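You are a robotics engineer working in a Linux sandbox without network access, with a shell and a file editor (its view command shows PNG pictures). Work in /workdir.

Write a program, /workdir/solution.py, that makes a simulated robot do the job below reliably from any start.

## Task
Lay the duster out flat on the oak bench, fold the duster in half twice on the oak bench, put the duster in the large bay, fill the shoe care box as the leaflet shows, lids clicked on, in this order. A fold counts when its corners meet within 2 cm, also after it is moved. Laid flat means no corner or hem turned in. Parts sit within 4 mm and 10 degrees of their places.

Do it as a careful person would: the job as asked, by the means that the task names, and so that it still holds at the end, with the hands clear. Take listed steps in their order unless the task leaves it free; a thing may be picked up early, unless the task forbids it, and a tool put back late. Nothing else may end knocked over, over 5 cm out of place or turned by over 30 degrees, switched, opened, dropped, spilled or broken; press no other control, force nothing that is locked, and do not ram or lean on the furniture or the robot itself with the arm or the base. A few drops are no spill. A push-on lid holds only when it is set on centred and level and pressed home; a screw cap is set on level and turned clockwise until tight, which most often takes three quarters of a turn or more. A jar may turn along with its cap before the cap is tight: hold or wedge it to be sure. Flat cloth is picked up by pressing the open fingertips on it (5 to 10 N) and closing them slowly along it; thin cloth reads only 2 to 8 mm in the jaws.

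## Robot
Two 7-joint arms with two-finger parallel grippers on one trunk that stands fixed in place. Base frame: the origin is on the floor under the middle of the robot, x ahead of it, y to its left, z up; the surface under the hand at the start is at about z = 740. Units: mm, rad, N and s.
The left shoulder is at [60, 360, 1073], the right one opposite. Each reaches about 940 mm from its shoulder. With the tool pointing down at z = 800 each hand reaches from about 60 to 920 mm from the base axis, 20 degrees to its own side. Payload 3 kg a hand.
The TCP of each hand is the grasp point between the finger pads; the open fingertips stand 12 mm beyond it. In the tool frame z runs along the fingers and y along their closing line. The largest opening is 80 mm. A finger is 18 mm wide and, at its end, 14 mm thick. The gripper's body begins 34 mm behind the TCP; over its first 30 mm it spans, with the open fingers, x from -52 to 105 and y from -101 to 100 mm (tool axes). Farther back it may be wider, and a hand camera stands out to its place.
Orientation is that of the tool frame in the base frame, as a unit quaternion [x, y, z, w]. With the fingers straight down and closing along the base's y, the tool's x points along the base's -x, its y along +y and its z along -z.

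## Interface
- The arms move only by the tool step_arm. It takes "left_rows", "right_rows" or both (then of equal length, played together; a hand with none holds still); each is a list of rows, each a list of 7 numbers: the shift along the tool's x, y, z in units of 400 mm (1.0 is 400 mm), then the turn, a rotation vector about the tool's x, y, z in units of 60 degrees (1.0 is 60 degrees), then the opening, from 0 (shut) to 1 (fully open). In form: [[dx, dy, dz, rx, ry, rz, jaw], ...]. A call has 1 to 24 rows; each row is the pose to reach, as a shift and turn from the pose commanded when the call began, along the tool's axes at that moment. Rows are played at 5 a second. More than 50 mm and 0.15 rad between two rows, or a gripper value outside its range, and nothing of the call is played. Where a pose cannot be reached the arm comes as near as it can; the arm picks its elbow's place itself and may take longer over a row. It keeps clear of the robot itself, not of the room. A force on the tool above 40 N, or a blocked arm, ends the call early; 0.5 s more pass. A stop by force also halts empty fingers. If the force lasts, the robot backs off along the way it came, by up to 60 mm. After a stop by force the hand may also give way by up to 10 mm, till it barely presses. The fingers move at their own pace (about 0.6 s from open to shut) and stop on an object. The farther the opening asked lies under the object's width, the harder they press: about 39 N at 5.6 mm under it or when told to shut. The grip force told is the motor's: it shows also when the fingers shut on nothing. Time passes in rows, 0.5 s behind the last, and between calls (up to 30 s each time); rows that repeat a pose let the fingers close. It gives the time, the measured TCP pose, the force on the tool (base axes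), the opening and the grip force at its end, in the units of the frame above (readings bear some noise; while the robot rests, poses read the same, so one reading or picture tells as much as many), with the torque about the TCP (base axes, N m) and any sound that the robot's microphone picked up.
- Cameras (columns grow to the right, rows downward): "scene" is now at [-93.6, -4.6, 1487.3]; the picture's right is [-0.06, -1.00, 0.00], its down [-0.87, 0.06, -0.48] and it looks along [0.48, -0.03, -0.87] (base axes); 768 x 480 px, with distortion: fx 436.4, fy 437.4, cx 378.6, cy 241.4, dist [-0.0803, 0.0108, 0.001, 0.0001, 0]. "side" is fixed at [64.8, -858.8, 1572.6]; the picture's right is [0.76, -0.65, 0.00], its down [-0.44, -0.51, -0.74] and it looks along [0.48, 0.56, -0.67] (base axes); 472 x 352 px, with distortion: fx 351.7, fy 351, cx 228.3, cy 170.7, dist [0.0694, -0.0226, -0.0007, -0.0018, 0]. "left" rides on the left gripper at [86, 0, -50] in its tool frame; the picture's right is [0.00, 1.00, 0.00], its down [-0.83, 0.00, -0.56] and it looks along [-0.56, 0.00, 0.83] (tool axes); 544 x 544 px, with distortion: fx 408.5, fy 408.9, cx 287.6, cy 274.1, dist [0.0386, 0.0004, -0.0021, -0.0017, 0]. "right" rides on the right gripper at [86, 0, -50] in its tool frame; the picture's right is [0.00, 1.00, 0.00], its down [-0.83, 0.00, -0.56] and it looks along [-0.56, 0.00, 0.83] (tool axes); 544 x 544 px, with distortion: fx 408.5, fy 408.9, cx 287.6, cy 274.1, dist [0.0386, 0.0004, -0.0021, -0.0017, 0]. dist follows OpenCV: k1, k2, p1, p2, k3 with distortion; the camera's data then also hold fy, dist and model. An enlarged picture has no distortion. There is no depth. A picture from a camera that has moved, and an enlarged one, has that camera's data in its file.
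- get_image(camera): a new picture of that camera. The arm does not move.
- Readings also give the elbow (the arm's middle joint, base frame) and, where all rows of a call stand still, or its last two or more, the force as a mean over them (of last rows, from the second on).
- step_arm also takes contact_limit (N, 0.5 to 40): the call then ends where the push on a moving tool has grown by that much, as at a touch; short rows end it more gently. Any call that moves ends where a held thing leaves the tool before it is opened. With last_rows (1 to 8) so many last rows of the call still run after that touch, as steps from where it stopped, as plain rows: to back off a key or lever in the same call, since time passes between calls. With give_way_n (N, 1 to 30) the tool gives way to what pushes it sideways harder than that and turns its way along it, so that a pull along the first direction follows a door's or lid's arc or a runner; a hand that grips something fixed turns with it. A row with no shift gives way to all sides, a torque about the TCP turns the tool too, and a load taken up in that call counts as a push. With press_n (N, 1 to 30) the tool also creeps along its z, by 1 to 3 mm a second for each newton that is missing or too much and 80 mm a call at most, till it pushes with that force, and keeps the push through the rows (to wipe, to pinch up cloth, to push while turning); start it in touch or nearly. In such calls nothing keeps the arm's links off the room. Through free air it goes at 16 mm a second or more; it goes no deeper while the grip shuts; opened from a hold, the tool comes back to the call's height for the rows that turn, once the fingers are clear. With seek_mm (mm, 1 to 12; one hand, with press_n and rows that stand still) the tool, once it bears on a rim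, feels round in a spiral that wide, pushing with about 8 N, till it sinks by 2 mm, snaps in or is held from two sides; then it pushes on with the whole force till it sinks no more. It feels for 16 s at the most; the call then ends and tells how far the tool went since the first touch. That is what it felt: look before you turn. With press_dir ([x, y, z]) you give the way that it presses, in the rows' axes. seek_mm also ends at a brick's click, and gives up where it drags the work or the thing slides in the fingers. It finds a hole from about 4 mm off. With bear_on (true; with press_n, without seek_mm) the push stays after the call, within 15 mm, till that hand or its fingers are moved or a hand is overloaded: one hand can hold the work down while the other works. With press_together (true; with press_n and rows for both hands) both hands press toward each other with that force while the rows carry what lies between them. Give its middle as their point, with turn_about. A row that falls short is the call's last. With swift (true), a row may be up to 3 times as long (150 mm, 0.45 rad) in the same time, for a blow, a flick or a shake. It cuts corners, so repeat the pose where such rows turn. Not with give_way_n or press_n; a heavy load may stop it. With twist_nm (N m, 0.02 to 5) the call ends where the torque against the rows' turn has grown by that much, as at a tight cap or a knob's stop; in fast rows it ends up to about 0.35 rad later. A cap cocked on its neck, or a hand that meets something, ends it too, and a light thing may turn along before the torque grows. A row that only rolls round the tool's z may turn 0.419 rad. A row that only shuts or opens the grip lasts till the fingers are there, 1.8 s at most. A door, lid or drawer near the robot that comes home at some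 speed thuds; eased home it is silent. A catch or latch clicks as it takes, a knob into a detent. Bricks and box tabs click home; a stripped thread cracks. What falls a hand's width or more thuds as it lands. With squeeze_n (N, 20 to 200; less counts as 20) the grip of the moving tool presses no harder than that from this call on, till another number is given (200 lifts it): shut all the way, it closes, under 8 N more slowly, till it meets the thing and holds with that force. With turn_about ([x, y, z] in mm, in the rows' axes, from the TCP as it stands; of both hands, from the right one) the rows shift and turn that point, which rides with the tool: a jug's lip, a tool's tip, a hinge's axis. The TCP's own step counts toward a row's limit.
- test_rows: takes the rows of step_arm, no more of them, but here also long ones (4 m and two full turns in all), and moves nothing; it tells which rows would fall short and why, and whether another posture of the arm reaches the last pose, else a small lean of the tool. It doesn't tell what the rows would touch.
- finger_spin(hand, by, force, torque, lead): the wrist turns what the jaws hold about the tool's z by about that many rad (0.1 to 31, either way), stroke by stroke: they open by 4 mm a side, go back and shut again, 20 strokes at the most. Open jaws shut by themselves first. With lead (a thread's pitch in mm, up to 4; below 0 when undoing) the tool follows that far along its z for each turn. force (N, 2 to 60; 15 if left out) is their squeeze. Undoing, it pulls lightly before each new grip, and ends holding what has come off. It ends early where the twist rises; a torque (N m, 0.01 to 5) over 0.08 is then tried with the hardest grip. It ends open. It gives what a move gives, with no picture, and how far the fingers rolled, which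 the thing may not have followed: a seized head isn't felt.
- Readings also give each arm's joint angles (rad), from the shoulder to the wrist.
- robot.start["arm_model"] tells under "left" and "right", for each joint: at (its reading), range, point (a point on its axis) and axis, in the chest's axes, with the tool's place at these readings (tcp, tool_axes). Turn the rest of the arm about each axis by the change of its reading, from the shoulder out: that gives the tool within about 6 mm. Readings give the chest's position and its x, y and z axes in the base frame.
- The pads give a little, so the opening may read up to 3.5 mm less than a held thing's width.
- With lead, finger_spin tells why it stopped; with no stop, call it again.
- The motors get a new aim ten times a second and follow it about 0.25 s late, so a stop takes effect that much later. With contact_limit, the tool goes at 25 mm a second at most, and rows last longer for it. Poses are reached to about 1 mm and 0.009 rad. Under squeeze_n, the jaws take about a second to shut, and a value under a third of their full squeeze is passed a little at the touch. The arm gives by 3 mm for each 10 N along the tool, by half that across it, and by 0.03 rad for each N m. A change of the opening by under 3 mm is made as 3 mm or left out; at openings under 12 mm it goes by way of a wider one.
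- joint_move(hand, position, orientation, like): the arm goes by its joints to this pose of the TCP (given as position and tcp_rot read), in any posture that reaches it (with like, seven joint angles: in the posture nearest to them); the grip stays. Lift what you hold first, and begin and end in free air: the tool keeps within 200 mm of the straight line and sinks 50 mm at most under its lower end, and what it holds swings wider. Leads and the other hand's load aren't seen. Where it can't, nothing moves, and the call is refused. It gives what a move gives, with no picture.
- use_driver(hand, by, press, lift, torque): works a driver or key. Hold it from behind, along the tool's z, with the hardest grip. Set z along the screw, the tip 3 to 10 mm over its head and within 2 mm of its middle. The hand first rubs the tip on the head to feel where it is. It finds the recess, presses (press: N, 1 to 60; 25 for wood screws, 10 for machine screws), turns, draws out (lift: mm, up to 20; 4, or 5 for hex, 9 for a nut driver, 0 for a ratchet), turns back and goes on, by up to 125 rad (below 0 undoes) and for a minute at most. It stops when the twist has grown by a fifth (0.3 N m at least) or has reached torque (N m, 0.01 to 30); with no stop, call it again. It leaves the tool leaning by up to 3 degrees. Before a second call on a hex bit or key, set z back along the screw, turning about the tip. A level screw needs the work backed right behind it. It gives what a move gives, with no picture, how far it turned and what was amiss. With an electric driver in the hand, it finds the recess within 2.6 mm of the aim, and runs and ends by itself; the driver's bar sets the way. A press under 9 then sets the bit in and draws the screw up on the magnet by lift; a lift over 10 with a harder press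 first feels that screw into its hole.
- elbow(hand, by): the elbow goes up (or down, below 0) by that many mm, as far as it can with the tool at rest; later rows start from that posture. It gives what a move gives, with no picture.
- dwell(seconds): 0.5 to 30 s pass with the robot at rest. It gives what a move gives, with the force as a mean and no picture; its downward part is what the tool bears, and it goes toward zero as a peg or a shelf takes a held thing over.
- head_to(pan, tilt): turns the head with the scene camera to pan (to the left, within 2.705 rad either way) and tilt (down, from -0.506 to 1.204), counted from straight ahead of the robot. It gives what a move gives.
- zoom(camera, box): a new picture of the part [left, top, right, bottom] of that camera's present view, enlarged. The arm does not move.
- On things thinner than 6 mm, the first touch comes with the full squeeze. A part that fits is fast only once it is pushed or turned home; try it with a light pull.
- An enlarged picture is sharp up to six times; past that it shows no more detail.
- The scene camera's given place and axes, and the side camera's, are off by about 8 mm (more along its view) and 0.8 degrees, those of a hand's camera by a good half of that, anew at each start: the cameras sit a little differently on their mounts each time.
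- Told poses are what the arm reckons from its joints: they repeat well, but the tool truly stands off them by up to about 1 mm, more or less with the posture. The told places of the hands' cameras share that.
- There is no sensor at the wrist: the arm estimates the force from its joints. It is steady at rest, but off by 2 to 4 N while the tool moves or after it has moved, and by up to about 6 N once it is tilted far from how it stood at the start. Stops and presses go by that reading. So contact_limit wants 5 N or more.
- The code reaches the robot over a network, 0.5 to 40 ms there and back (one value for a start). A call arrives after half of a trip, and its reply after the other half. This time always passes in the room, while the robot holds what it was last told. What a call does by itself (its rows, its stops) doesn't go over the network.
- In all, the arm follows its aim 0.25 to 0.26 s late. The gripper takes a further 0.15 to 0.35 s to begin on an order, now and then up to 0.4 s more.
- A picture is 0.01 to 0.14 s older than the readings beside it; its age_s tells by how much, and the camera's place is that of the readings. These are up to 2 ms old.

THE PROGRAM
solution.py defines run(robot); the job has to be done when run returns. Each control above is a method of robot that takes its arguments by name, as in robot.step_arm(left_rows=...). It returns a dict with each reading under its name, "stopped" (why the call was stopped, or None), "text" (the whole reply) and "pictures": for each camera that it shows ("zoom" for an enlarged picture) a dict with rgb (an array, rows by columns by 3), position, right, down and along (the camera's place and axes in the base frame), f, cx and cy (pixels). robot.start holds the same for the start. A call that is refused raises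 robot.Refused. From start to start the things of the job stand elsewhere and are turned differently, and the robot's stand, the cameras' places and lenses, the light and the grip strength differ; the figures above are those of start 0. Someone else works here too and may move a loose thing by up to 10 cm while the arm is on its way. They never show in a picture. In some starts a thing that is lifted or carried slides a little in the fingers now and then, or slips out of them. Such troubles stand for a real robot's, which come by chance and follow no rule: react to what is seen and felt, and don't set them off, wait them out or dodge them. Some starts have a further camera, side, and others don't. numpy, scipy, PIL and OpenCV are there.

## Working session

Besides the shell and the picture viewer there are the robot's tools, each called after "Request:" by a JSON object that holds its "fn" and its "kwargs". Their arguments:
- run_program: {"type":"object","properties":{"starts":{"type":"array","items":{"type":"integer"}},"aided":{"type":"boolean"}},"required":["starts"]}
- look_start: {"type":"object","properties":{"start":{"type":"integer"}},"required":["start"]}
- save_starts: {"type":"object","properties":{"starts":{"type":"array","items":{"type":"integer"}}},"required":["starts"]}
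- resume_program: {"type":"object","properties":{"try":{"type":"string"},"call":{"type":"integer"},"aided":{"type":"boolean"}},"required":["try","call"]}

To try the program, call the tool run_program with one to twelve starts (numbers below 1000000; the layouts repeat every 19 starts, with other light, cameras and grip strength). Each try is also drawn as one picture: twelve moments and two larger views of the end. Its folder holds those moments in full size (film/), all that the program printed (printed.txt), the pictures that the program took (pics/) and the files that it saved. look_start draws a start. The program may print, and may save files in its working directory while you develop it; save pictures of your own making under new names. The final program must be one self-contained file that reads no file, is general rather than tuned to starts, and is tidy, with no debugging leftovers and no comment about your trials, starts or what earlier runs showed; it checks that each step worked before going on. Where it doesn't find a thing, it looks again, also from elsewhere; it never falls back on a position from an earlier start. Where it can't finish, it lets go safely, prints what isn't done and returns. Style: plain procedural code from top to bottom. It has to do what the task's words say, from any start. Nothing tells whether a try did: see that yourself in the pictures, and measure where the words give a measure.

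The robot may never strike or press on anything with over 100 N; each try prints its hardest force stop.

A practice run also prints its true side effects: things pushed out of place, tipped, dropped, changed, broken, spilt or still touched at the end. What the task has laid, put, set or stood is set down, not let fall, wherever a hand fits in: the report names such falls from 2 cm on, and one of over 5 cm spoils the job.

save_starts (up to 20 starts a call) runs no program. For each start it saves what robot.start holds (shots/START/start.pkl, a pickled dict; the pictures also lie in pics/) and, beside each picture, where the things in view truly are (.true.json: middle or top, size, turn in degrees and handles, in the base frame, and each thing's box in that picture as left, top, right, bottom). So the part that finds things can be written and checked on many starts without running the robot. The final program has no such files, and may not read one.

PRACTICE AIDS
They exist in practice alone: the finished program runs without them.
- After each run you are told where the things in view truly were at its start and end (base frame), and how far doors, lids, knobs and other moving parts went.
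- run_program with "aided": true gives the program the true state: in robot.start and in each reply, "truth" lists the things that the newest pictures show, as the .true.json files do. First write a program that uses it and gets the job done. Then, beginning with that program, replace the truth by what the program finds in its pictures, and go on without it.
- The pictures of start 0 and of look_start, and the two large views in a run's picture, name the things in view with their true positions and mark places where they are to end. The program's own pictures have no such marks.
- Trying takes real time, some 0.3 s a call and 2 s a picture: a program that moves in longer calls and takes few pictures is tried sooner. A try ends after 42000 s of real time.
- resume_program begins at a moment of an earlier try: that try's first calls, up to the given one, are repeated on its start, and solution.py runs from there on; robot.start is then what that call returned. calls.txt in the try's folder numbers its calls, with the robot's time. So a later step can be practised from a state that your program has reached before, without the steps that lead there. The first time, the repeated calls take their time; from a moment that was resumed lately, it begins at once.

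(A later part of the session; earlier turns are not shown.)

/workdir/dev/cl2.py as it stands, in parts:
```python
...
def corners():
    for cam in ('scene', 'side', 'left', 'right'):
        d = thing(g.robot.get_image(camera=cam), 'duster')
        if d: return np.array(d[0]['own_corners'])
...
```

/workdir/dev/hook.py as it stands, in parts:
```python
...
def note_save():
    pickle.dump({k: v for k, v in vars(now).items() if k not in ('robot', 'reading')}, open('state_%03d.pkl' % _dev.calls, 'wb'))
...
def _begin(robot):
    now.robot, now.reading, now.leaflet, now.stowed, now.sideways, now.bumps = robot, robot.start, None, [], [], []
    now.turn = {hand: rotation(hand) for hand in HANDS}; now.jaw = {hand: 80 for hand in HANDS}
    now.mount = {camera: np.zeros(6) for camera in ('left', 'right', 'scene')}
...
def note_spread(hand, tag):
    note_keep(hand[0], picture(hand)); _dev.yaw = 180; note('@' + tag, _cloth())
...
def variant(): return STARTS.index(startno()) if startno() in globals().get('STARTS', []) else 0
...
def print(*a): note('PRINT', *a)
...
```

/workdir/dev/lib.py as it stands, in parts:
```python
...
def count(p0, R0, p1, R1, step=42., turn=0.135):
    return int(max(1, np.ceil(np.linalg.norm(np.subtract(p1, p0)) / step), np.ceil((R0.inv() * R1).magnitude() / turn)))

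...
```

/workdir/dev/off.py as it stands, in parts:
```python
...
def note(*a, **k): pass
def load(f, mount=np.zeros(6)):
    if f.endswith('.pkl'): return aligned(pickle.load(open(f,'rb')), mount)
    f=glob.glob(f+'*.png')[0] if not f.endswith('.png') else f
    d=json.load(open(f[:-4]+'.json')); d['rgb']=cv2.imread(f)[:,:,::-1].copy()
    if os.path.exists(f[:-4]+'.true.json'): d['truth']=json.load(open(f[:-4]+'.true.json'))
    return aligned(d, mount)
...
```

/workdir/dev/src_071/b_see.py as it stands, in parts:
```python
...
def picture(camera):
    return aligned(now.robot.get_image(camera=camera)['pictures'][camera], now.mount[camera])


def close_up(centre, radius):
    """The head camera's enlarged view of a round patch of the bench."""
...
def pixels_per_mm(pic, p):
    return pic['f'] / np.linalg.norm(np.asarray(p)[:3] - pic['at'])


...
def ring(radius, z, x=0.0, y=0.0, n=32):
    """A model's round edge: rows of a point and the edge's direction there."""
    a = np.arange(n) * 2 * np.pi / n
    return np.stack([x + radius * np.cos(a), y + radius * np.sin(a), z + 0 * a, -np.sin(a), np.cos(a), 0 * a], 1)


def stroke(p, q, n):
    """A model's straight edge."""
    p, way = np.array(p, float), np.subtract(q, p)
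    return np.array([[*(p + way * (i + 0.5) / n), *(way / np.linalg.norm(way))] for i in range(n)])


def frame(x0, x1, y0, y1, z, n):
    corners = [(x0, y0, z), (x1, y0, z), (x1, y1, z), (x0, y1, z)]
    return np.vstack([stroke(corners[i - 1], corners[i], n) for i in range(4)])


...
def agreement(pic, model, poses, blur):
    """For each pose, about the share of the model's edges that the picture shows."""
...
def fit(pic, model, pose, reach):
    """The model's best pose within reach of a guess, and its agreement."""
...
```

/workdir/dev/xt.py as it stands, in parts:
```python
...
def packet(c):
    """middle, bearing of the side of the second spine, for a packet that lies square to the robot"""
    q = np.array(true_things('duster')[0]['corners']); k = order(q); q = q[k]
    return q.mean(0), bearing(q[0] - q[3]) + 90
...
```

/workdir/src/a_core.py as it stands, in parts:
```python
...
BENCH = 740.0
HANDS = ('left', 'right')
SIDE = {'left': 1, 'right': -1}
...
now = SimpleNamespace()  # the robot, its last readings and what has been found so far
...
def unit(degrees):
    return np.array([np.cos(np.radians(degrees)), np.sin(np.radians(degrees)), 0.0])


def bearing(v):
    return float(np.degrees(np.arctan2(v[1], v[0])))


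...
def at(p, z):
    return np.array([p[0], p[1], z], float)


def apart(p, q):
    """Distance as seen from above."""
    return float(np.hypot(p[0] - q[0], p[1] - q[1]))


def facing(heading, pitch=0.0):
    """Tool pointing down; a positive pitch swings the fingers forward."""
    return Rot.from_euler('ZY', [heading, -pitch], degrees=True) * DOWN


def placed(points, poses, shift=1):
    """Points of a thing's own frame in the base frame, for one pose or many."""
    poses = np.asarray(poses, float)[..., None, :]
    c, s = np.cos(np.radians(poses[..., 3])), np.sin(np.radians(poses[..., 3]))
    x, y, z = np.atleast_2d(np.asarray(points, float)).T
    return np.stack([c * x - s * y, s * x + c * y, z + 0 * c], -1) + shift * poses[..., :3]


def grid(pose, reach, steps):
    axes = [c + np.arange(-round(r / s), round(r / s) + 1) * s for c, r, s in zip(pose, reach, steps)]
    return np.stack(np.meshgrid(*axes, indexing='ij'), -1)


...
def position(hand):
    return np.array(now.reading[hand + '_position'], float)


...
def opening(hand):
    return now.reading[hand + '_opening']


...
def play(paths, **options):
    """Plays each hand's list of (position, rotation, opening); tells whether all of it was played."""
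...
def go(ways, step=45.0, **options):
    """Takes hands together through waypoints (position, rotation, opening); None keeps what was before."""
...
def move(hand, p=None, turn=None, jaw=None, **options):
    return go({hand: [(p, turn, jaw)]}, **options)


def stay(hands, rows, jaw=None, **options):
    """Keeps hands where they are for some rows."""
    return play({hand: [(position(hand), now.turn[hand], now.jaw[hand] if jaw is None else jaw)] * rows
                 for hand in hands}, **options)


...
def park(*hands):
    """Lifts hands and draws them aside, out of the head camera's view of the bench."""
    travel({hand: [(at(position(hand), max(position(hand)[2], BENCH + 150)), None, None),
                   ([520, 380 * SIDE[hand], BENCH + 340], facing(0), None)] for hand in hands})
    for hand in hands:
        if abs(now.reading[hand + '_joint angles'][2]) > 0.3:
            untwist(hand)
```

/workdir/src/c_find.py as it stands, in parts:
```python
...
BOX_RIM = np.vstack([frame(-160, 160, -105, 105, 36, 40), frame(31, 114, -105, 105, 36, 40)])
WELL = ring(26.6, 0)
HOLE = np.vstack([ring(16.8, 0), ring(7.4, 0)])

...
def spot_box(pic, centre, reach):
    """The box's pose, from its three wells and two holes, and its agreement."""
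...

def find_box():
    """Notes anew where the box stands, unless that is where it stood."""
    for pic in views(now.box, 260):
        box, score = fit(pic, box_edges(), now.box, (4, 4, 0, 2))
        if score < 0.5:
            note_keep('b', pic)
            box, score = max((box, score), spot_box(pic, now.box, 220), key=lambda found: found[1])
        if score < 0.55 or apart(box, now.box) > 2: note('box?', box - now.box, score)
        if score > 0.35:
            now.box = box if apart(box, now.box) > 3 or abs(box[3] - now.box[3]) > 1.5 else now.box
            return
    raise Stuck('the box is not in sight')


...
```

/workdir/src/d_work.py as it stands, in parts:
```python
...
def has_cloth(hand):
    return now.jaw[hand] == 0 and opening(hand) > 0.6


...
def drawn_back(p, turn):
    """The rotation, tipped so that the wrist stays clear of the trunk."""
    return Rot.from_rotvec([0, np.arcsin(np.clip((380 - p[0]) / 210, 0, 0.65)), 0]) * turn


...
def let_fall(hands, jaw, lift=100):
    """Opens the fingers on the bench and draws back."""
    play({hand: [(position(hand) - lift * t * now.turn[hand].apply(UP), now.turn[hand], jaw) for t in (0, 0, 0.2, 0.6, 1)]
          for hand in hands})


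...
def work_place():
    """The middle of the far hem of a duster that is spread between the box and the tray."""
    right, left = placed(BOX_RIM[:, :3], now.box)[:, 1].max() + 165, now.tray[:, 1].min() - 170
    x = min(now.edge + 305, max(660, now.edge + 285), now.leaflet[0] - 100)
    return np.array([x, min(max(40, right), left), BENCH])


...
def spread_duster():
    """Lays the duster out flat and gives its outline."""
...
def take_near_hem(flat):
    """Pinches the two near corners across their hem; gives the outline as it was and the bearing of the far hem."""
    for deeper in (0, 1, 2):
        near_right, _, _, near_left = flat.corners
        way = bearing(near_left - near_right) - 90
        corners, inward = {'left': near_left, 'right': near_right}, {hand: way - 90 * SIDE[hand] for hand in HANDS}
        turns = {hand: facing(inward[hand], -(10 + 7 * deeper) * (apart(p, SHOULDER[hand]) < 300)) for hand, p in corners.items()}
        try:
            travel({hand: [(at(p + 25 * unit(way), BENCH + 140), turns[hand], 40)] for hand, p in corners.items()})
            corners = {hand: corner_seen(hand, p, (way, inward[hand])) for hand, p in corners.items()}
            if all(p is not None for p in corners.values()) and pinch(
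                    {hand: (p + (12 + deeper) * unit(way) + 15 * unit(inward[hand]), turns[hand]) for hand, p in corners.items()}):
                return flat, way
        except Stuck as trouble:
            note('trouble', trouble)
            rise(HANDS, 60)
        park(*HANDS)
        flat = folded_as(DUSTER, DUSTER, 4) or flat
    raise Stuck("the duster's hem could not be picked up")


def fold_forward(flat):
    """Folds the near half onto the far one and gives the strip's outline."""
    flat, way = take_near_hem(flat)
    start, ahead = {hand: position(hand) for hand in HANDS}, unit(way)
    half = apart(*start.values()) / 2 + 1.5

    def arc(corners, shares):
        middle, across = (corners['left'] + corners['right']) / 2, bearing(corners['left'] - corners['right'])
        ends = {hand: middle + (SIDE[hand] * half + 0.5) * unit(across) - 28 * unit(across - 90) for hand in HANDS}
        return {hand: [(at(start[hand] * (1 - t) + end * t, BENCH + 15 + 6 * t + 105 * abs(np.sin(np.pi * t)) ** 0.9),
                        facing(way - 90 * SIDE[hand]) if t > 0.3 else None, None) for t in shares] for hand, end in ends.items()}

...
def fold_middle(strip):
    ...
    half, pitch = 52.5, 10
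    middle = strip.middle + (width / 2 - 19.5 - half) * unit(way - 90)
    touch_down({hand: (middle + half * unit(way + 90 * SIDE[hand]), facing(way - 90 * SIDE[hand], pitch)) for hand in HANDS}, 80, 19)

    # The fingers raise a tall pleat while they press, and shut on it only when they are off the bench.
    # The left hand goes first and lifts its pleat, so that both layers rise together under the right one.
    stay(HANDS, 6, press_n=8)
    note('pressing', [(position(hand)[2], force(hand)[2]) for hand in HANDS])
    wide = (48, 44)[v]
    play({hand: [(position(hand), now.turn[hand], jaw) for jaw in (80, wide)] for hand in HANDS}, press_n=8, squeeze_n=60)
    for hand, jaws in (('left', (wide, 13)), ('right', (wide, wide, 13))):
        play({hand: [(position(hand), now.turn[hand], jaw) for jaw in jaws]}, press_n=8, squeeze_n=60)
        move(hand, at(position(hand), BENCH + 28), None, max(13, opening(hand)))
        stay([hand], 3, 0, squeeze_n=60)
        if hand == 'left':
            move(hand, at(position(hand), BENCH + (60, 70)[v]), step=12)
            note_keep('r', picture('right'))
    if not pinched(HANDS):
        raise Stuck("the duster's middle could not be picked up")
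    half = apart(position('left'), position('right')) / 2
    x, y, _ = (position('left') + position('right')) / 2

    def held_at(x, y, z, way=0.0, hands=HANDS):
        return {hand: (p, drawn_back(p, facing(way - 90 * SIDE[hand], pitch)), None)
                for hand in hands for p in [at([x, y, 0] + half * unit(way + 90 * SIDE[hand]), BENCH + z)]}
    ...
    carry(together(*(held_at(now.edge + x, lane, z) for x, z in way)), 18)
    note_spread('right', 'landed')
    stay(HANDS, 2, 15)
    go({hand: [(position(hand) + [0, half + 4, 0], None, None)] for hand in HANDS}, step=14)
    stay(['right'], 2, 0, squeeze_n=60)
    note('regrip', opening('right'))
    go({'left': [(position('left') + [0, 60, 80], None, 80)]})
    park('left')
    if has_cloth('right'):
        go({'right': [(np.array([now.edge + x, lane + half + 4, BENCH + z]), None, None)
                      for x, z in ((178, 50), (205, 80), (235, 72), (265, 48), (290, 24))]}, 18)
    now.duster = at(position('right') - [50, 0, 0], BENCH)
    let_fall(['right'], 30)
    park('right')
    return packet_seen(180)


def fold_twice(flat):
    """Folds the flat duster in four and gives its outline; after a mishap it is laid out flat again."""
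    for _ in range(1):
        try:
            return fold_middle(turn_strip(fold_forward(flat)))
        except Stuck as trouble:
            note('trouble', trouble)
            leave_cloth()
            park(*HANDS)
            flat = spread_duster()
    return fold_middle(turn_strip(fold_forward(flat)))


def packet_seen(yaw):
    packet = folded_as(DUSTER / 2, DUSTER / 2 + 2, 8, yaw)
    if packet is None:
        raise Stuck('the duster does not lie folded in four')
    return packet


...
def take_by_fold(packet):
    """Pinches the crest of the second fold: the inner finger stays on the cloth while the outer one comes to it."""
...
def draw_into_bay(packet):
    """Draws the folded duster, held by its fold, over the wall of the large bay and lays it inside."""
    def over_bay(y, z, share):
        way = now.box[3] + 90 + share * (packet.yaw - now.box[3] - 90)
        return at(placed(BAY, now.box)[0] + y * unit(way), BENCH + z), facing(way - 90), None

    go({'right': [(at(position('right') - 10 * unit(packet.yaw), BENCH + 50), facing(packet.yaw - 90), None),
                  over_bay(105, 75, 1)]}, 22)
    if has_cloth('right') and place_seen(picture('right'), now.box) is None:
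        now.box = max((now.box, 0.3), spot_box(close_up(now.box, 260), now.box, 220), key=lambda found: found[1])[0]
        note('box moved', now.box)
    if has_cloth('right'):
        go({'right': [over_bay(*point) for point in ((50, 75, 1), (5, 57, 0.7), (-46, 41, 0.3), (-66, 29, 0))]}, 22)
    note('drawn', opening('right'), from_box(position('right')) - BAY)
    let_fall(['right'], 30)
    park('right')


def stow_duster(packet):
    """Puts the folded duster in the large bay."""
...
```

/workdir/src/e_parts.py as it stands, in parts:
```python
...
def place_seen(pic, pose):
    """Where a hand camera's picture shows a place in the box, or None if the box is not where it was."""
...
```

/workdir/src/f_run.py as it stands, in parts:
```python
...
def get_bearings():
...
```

```bash
cd /workdir && python3 - <<'EOF'
def sub(f, a, b):
    t = open(f).read(); assert t.count(a) == 1, (f, a, t.count(a)); open(f, 'w').write(t.replace(a, b))
w = 'src/d_work.py'
sub(w, """    right, left = placed(BOX_RIM[:, :3], now.box)[:, 1].max() + 165, now.tray[:, 1].min() - 170
    x = min(now.edge + 305, max(660, now.edge + 285), now.leaflet[0] - 100)
    return np.array([x, min(max(40, right), left), BENCH])""",
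"""    right, left = placed(BOX_RIM[:, :3], now.box)[:, 1].max() + 165, now.tray[:, 1].min() - 190
    x = min(now.edge + 305, max(660, now.edge + 285), now.leaflet[0] - 100)
    return np.array([x, np.clip(40, right, left) if right < left else (right + left) / 2, BENCH])""")
sub(w, """        middle, across = (corners['left'] + corners['right']) / 2, bearing(corners['left'] - corners['right'])
        ends = {hand: middle + (SIDE[hand] * half + 0.5) * unit(across) - 28 * unit(across - 90) for hand in HANDS}
""", """        # A lower layer that has begun to swing round goes on doing so while the upper one comes down.
        middle, across = (corners['left'] + corners['right']) / 2, bearing(corners['left'] - corners['right'])
        swing = np.clip(across - near_hem, -2, 1)
        across += 0.8 * swing - 0.3
        note('swing', swing)
        ends = {hand: middle + (SIDE[hand] * half + 2.2 * swing - 2) * unit(across) - 28 * unit(across - 90) for hand in HANDS}
""")
sub(w, """    flat, way = take_near_hem(flat)
    start, ahead =""", """    flat, way, near_hem = take_near_hem(flat)
    start, ahead =""")
sub(w, "                return flat, way\n", "                return flat, way, bearing(corners['left'] - corners['right'])\n")
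sub(w, """    wide = (48, 44)[v]
    play({hand: [(position(hand), now.turn[hand], jaw) for jaw in (80, wide)] for hand in HANDS}, press_n=8, squeeze_n=60)
    for hand, jaws in (('left', (wide, 13)), ('right', (wide, wide, 13))):
        play({hand: [(position(hand), now.turn[hand], jaw) for jaw in jaws]}, press_n=8, squeeze_n=60)
        move(hand, at(position(hand), BENCH + 28), None, max(13, opening(hand)))
        stay([hand], 3, 0, squeeze_n=60)
        if hand == 'left':
            move(hand, at(position(hand), BENCH + (60, 70)[v]), step=12)
""", """    play({hand: [(position(hand), now.turn[hand], jaw) for jaw in (80, 48)] for hand in HANDS}, press_n=8, squeeze_n=60)
    for hand, jaws, z in (('left', (48, 13), 28), ('right', (48, 48, 13), (28, 34)[v])):
        play({hand: [(position(hand), now.turn[hand], jaw) for jaw in jaws]}, press_n=8, squeeze_n=60)
        move(hand, at(position(hand), BENCH + z), None, max(13, opening(hand)))
        stay([hand], 3, 0, squeeze_n=60)
        if hand == 'left':
            move(hand, at(position(hand), BENCH + 60), step=12)
""")
sub(w, """    if has_cloth('right'):
        go({'right': [(np.array([now.edge + x, lane + half + 4, BENCH + z]), None, None)
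                      for x, z in ((178, 50), (205, 80), (235, 72), (265, 48), (290, 24))]}, 18)
    now.duster = at(position('right') - [50, 0, 0], BENCH)
    let_fall(['right'], 30)
    park('right')
    return packet_seen(180)
""", """    now.duster = at(position('right') - [50, 0, 0], BENCH)
    let_fall(['right'], 30)
    park('right')
    return square_up(packet_seen(180))


def square_up(packet):
    \"\"\"Draws the folded duster a little way by its fold, which pulls the slack out of its lowest layer.\"\"\"
    if take_by_fold(packet):
        p, turn = position('right'), facing(packet.yaw - 90)
        if variant() // 2 % 2:
            way = [(at(p, BENCH + z), turn, None) for z in (90, 175)]
            way += [(q, drawn_back(q, facing(90)), None) for x, z in ((-28, 175), (-28, 95), (0, 78), (60, 65), (160, 45), (220, 22))
                    for q in [np.array([now.edge + x, p[1], BENCH + z])]]
        else:
            way = [(at(p - s * unit(packet.yaw), BENCH + z), turn, None) for s, z in ((10, 50), (40, 78), (80, 72), (110, 48), (135, 22))]
        go({'right': way}, 22)
        note_spread('right', 'squared'); note('held', opening('right'))
        now.duster = at(position('right') - [60, 0, 0], BENCH)
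        let_fall(['right'], 30)
        park('right')
    return packet_seen(180)
""")
sub(w, """    if has_cloth('right') and place_seen(picture('right'), now.box) is None:
        now.box = max((now.box, 0.3), spot_box(close_up(now.box, 260), now.box, 220), key=lambda found: found[1])[0]
        note('box moved', now.box)
    if has_cloth('right'):
        go({'right': [over_bay(*point) for point in ((50, 75, 1), (5, 57, 0.7), (-46, 41, 0.3), (-66, 29, 0))]}, 22)
""", """    note('WALLS', spot_bay(close_up(now.box, 260)), now.box)
    if has_cloth('right') and place_seen(picture('right'), now.box) is None:
        box, score = spot_bay(close_up(now.box, 260))
        now.box = box if score > 0.28 and apart(box, now.box) > 10 else now.box
        note('box moved', box, score)
    if has_cloth('right'):
        go({'right': [over_bay(*point) for point in ((104, 75, 1), (50, 75, 1), (5, 57, 0.7), (-46, 41, 0.3), (-66, 29, 0))]}, 22)
""")
sub(w, "    for _ in range(1):\n", "    for _ in range(0):\n")
f = 'src/c_find.py'
sub(f, '''def find_box():''', '''def spot_bay(pic):
    """The box's pose, from the walls of its large bay when an arm hides the rest, and its agreement."""
    poses = grid(now.box, [105, 105, 0, 12], [2.5, 2.5, 1, 2]).reshape(-1, 4)
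    scores = agreement(pic, BAY_WALLS, poses, max(1.0, pixels_per_mm(pic, now.box)))
    return fit(pic, BAY_WALLS, poses[scores.argmax()], (3, 3, 0, 1))


def find_box():''')
sub(f, "WELL = ring(26.6, 0)\n", "BAY_WALLS = np.vstack([frame(-160, 31, -105, 105, 31, 10), frame(-155, 26, -100, 100, 31, 10),\n                       stroke((-160, -105, 0), (-160, 105, 0), 10)])\nWELL = ring(26.6, 0)\n")
EOF
cat > dev/y1.py <<'EOF'
STARTS = [570, 571, 572, 573, 574, 575, 576, 577, 579, 581, 582, 585]
def main(robot):
    try:
        _begin(robot); get_bearings(); note('edge', now.edge, work_place(), 'VARIANT', variant()); note_save(); stow_duster(fold_twice(spread_duster()))
    except Stuck as e: note('PRINT Stopped', e)
EOF
dev/build.sh dev/y1.py; N=2 P=0.0 timeout 300 python3 dev/stub.py 049_start133 570 572 2>&1 | tail -8 | cut -c1-200; python3 - <<'EOF'
exec(open('/workdir/dev/off.py').read())
st=pickle.load(open(sorted(glob.glob('runs/083_start556/state_*.pkl'))[-1],'rb')); vars(now).update(st)
for f in ('157','170','174'): print(spot_bay(load('runs/083_start556/pics/%s_zoom.png'%f,now.mount['scene'])))
for d in sorted(glob.glob('runs/083_start*')):
    vars(now).update(pickle.load(open(sorted(glob.glob(d+'/state_*.pkl'))[0],'rb'))); print(d[-3:], round(placed(BOX_RIM[:, :3], now.box)[:, 1].max()), round(now.tray[:,1].min()), work_place()[:2].round(), end='; ')
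EOF
```

```text
built
570 ok 180.4 143
135|174 drawn 2.5 [0.00,-66.0,21.0]
143|180 END real 17.9

572 ok 186.1 144
136|179 drawn 2.5 [0.00,-66.0,21.0]
144|186 END real 17.2

(array([ 602.52, -310.96,  740.  ,   -7.16]), 0.7310965629555685)
(array([ 660.89, -304.13,  740.  ,   -7.58]), 0.3774445849984041)
(array([ 663.19, -312.21,  740.  ,   -5.83]), 0.6238736192921609)
551 -291 189 [551.  -1.]; 552 -364 76 [ 653. -114.]; 553 -145 250 [651.  40.]; 554 -228 173 [653. -17.]; 555 -227 198 [603.   8.]; 556 -189 252 [603.  40.]; 557 -176 224 [551.  34.]; 558 -181 188 [553.  -2.]; 560 -126 279 [601.  40.]; 562 -220 126 [553. -59.]; 563 -316 61 [ 553. -129.]; 566 -119 216 [683.  36.]; 
```

```bash
cd /workdir && ls runs | tail -3 && tail -20 solution.py && wc -l src/*.py solution.py
```

```text
083_start562
083_start563
083_start566
    note_keep('a', picture('right')); t, b = true_things(name[0]), true_things('shoe care box')
    if not t or not b: return
    t = min(t, key=lambda x: np.linalg.norm(np.array(x['centre']) - position('right')))
    g = placed(from_box(home(name)[:3]), [*b[0]['centre'][:2], BENCH, wrap(b[0]['yaw'] + 90, now.box[3], 180)])[0]
    top = position('right') + rotation('right').apply(offset)
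    note('AIM', name[0], placed([t['centre'][0] - g[0], t['centre'][1] - g[1], t['foot_top_z'][1] - top[2]], [0, 0, 0, -heading_of('right')])[0], 'tilt', t['tilt'], 'side', np.median(now.sideways or [0]))
_dev.drop = []
def variant(): return STARTS.index(startno()) if startno() in globals().get('STARTS', []) else 0
_run = globals().get('run')
def print(*a): note('PRINT', *a)
def run(robot):
    try: (globals().get('main') or _run)(_Wrap(robot))
    except Exception:
        note(traceback.format_exc())
    note('END real', time.time() - _t0)
STARTS = [570, 571, 572, 573, 574, 575, 576, 577, 579, 581, 582, 585]
def main(robot):
    try:
        _begin(robot); get_bearings(); note('edge', now.edge, work_place(), 'VARIANT', variant()); note_save(); stow_duster(fold_twice(spread_duster()))
    except Stuck as e: note('PRINT Stopped', e)
   208 src/a_core.py
   146 src/b_see.py
   410 src/c_find.py
   171 src/d_outline.py
   433 src/d_work.py
   315 src/e_parts.py
    40 src/f_run.py
  1837 solution.py
  3560 total
```

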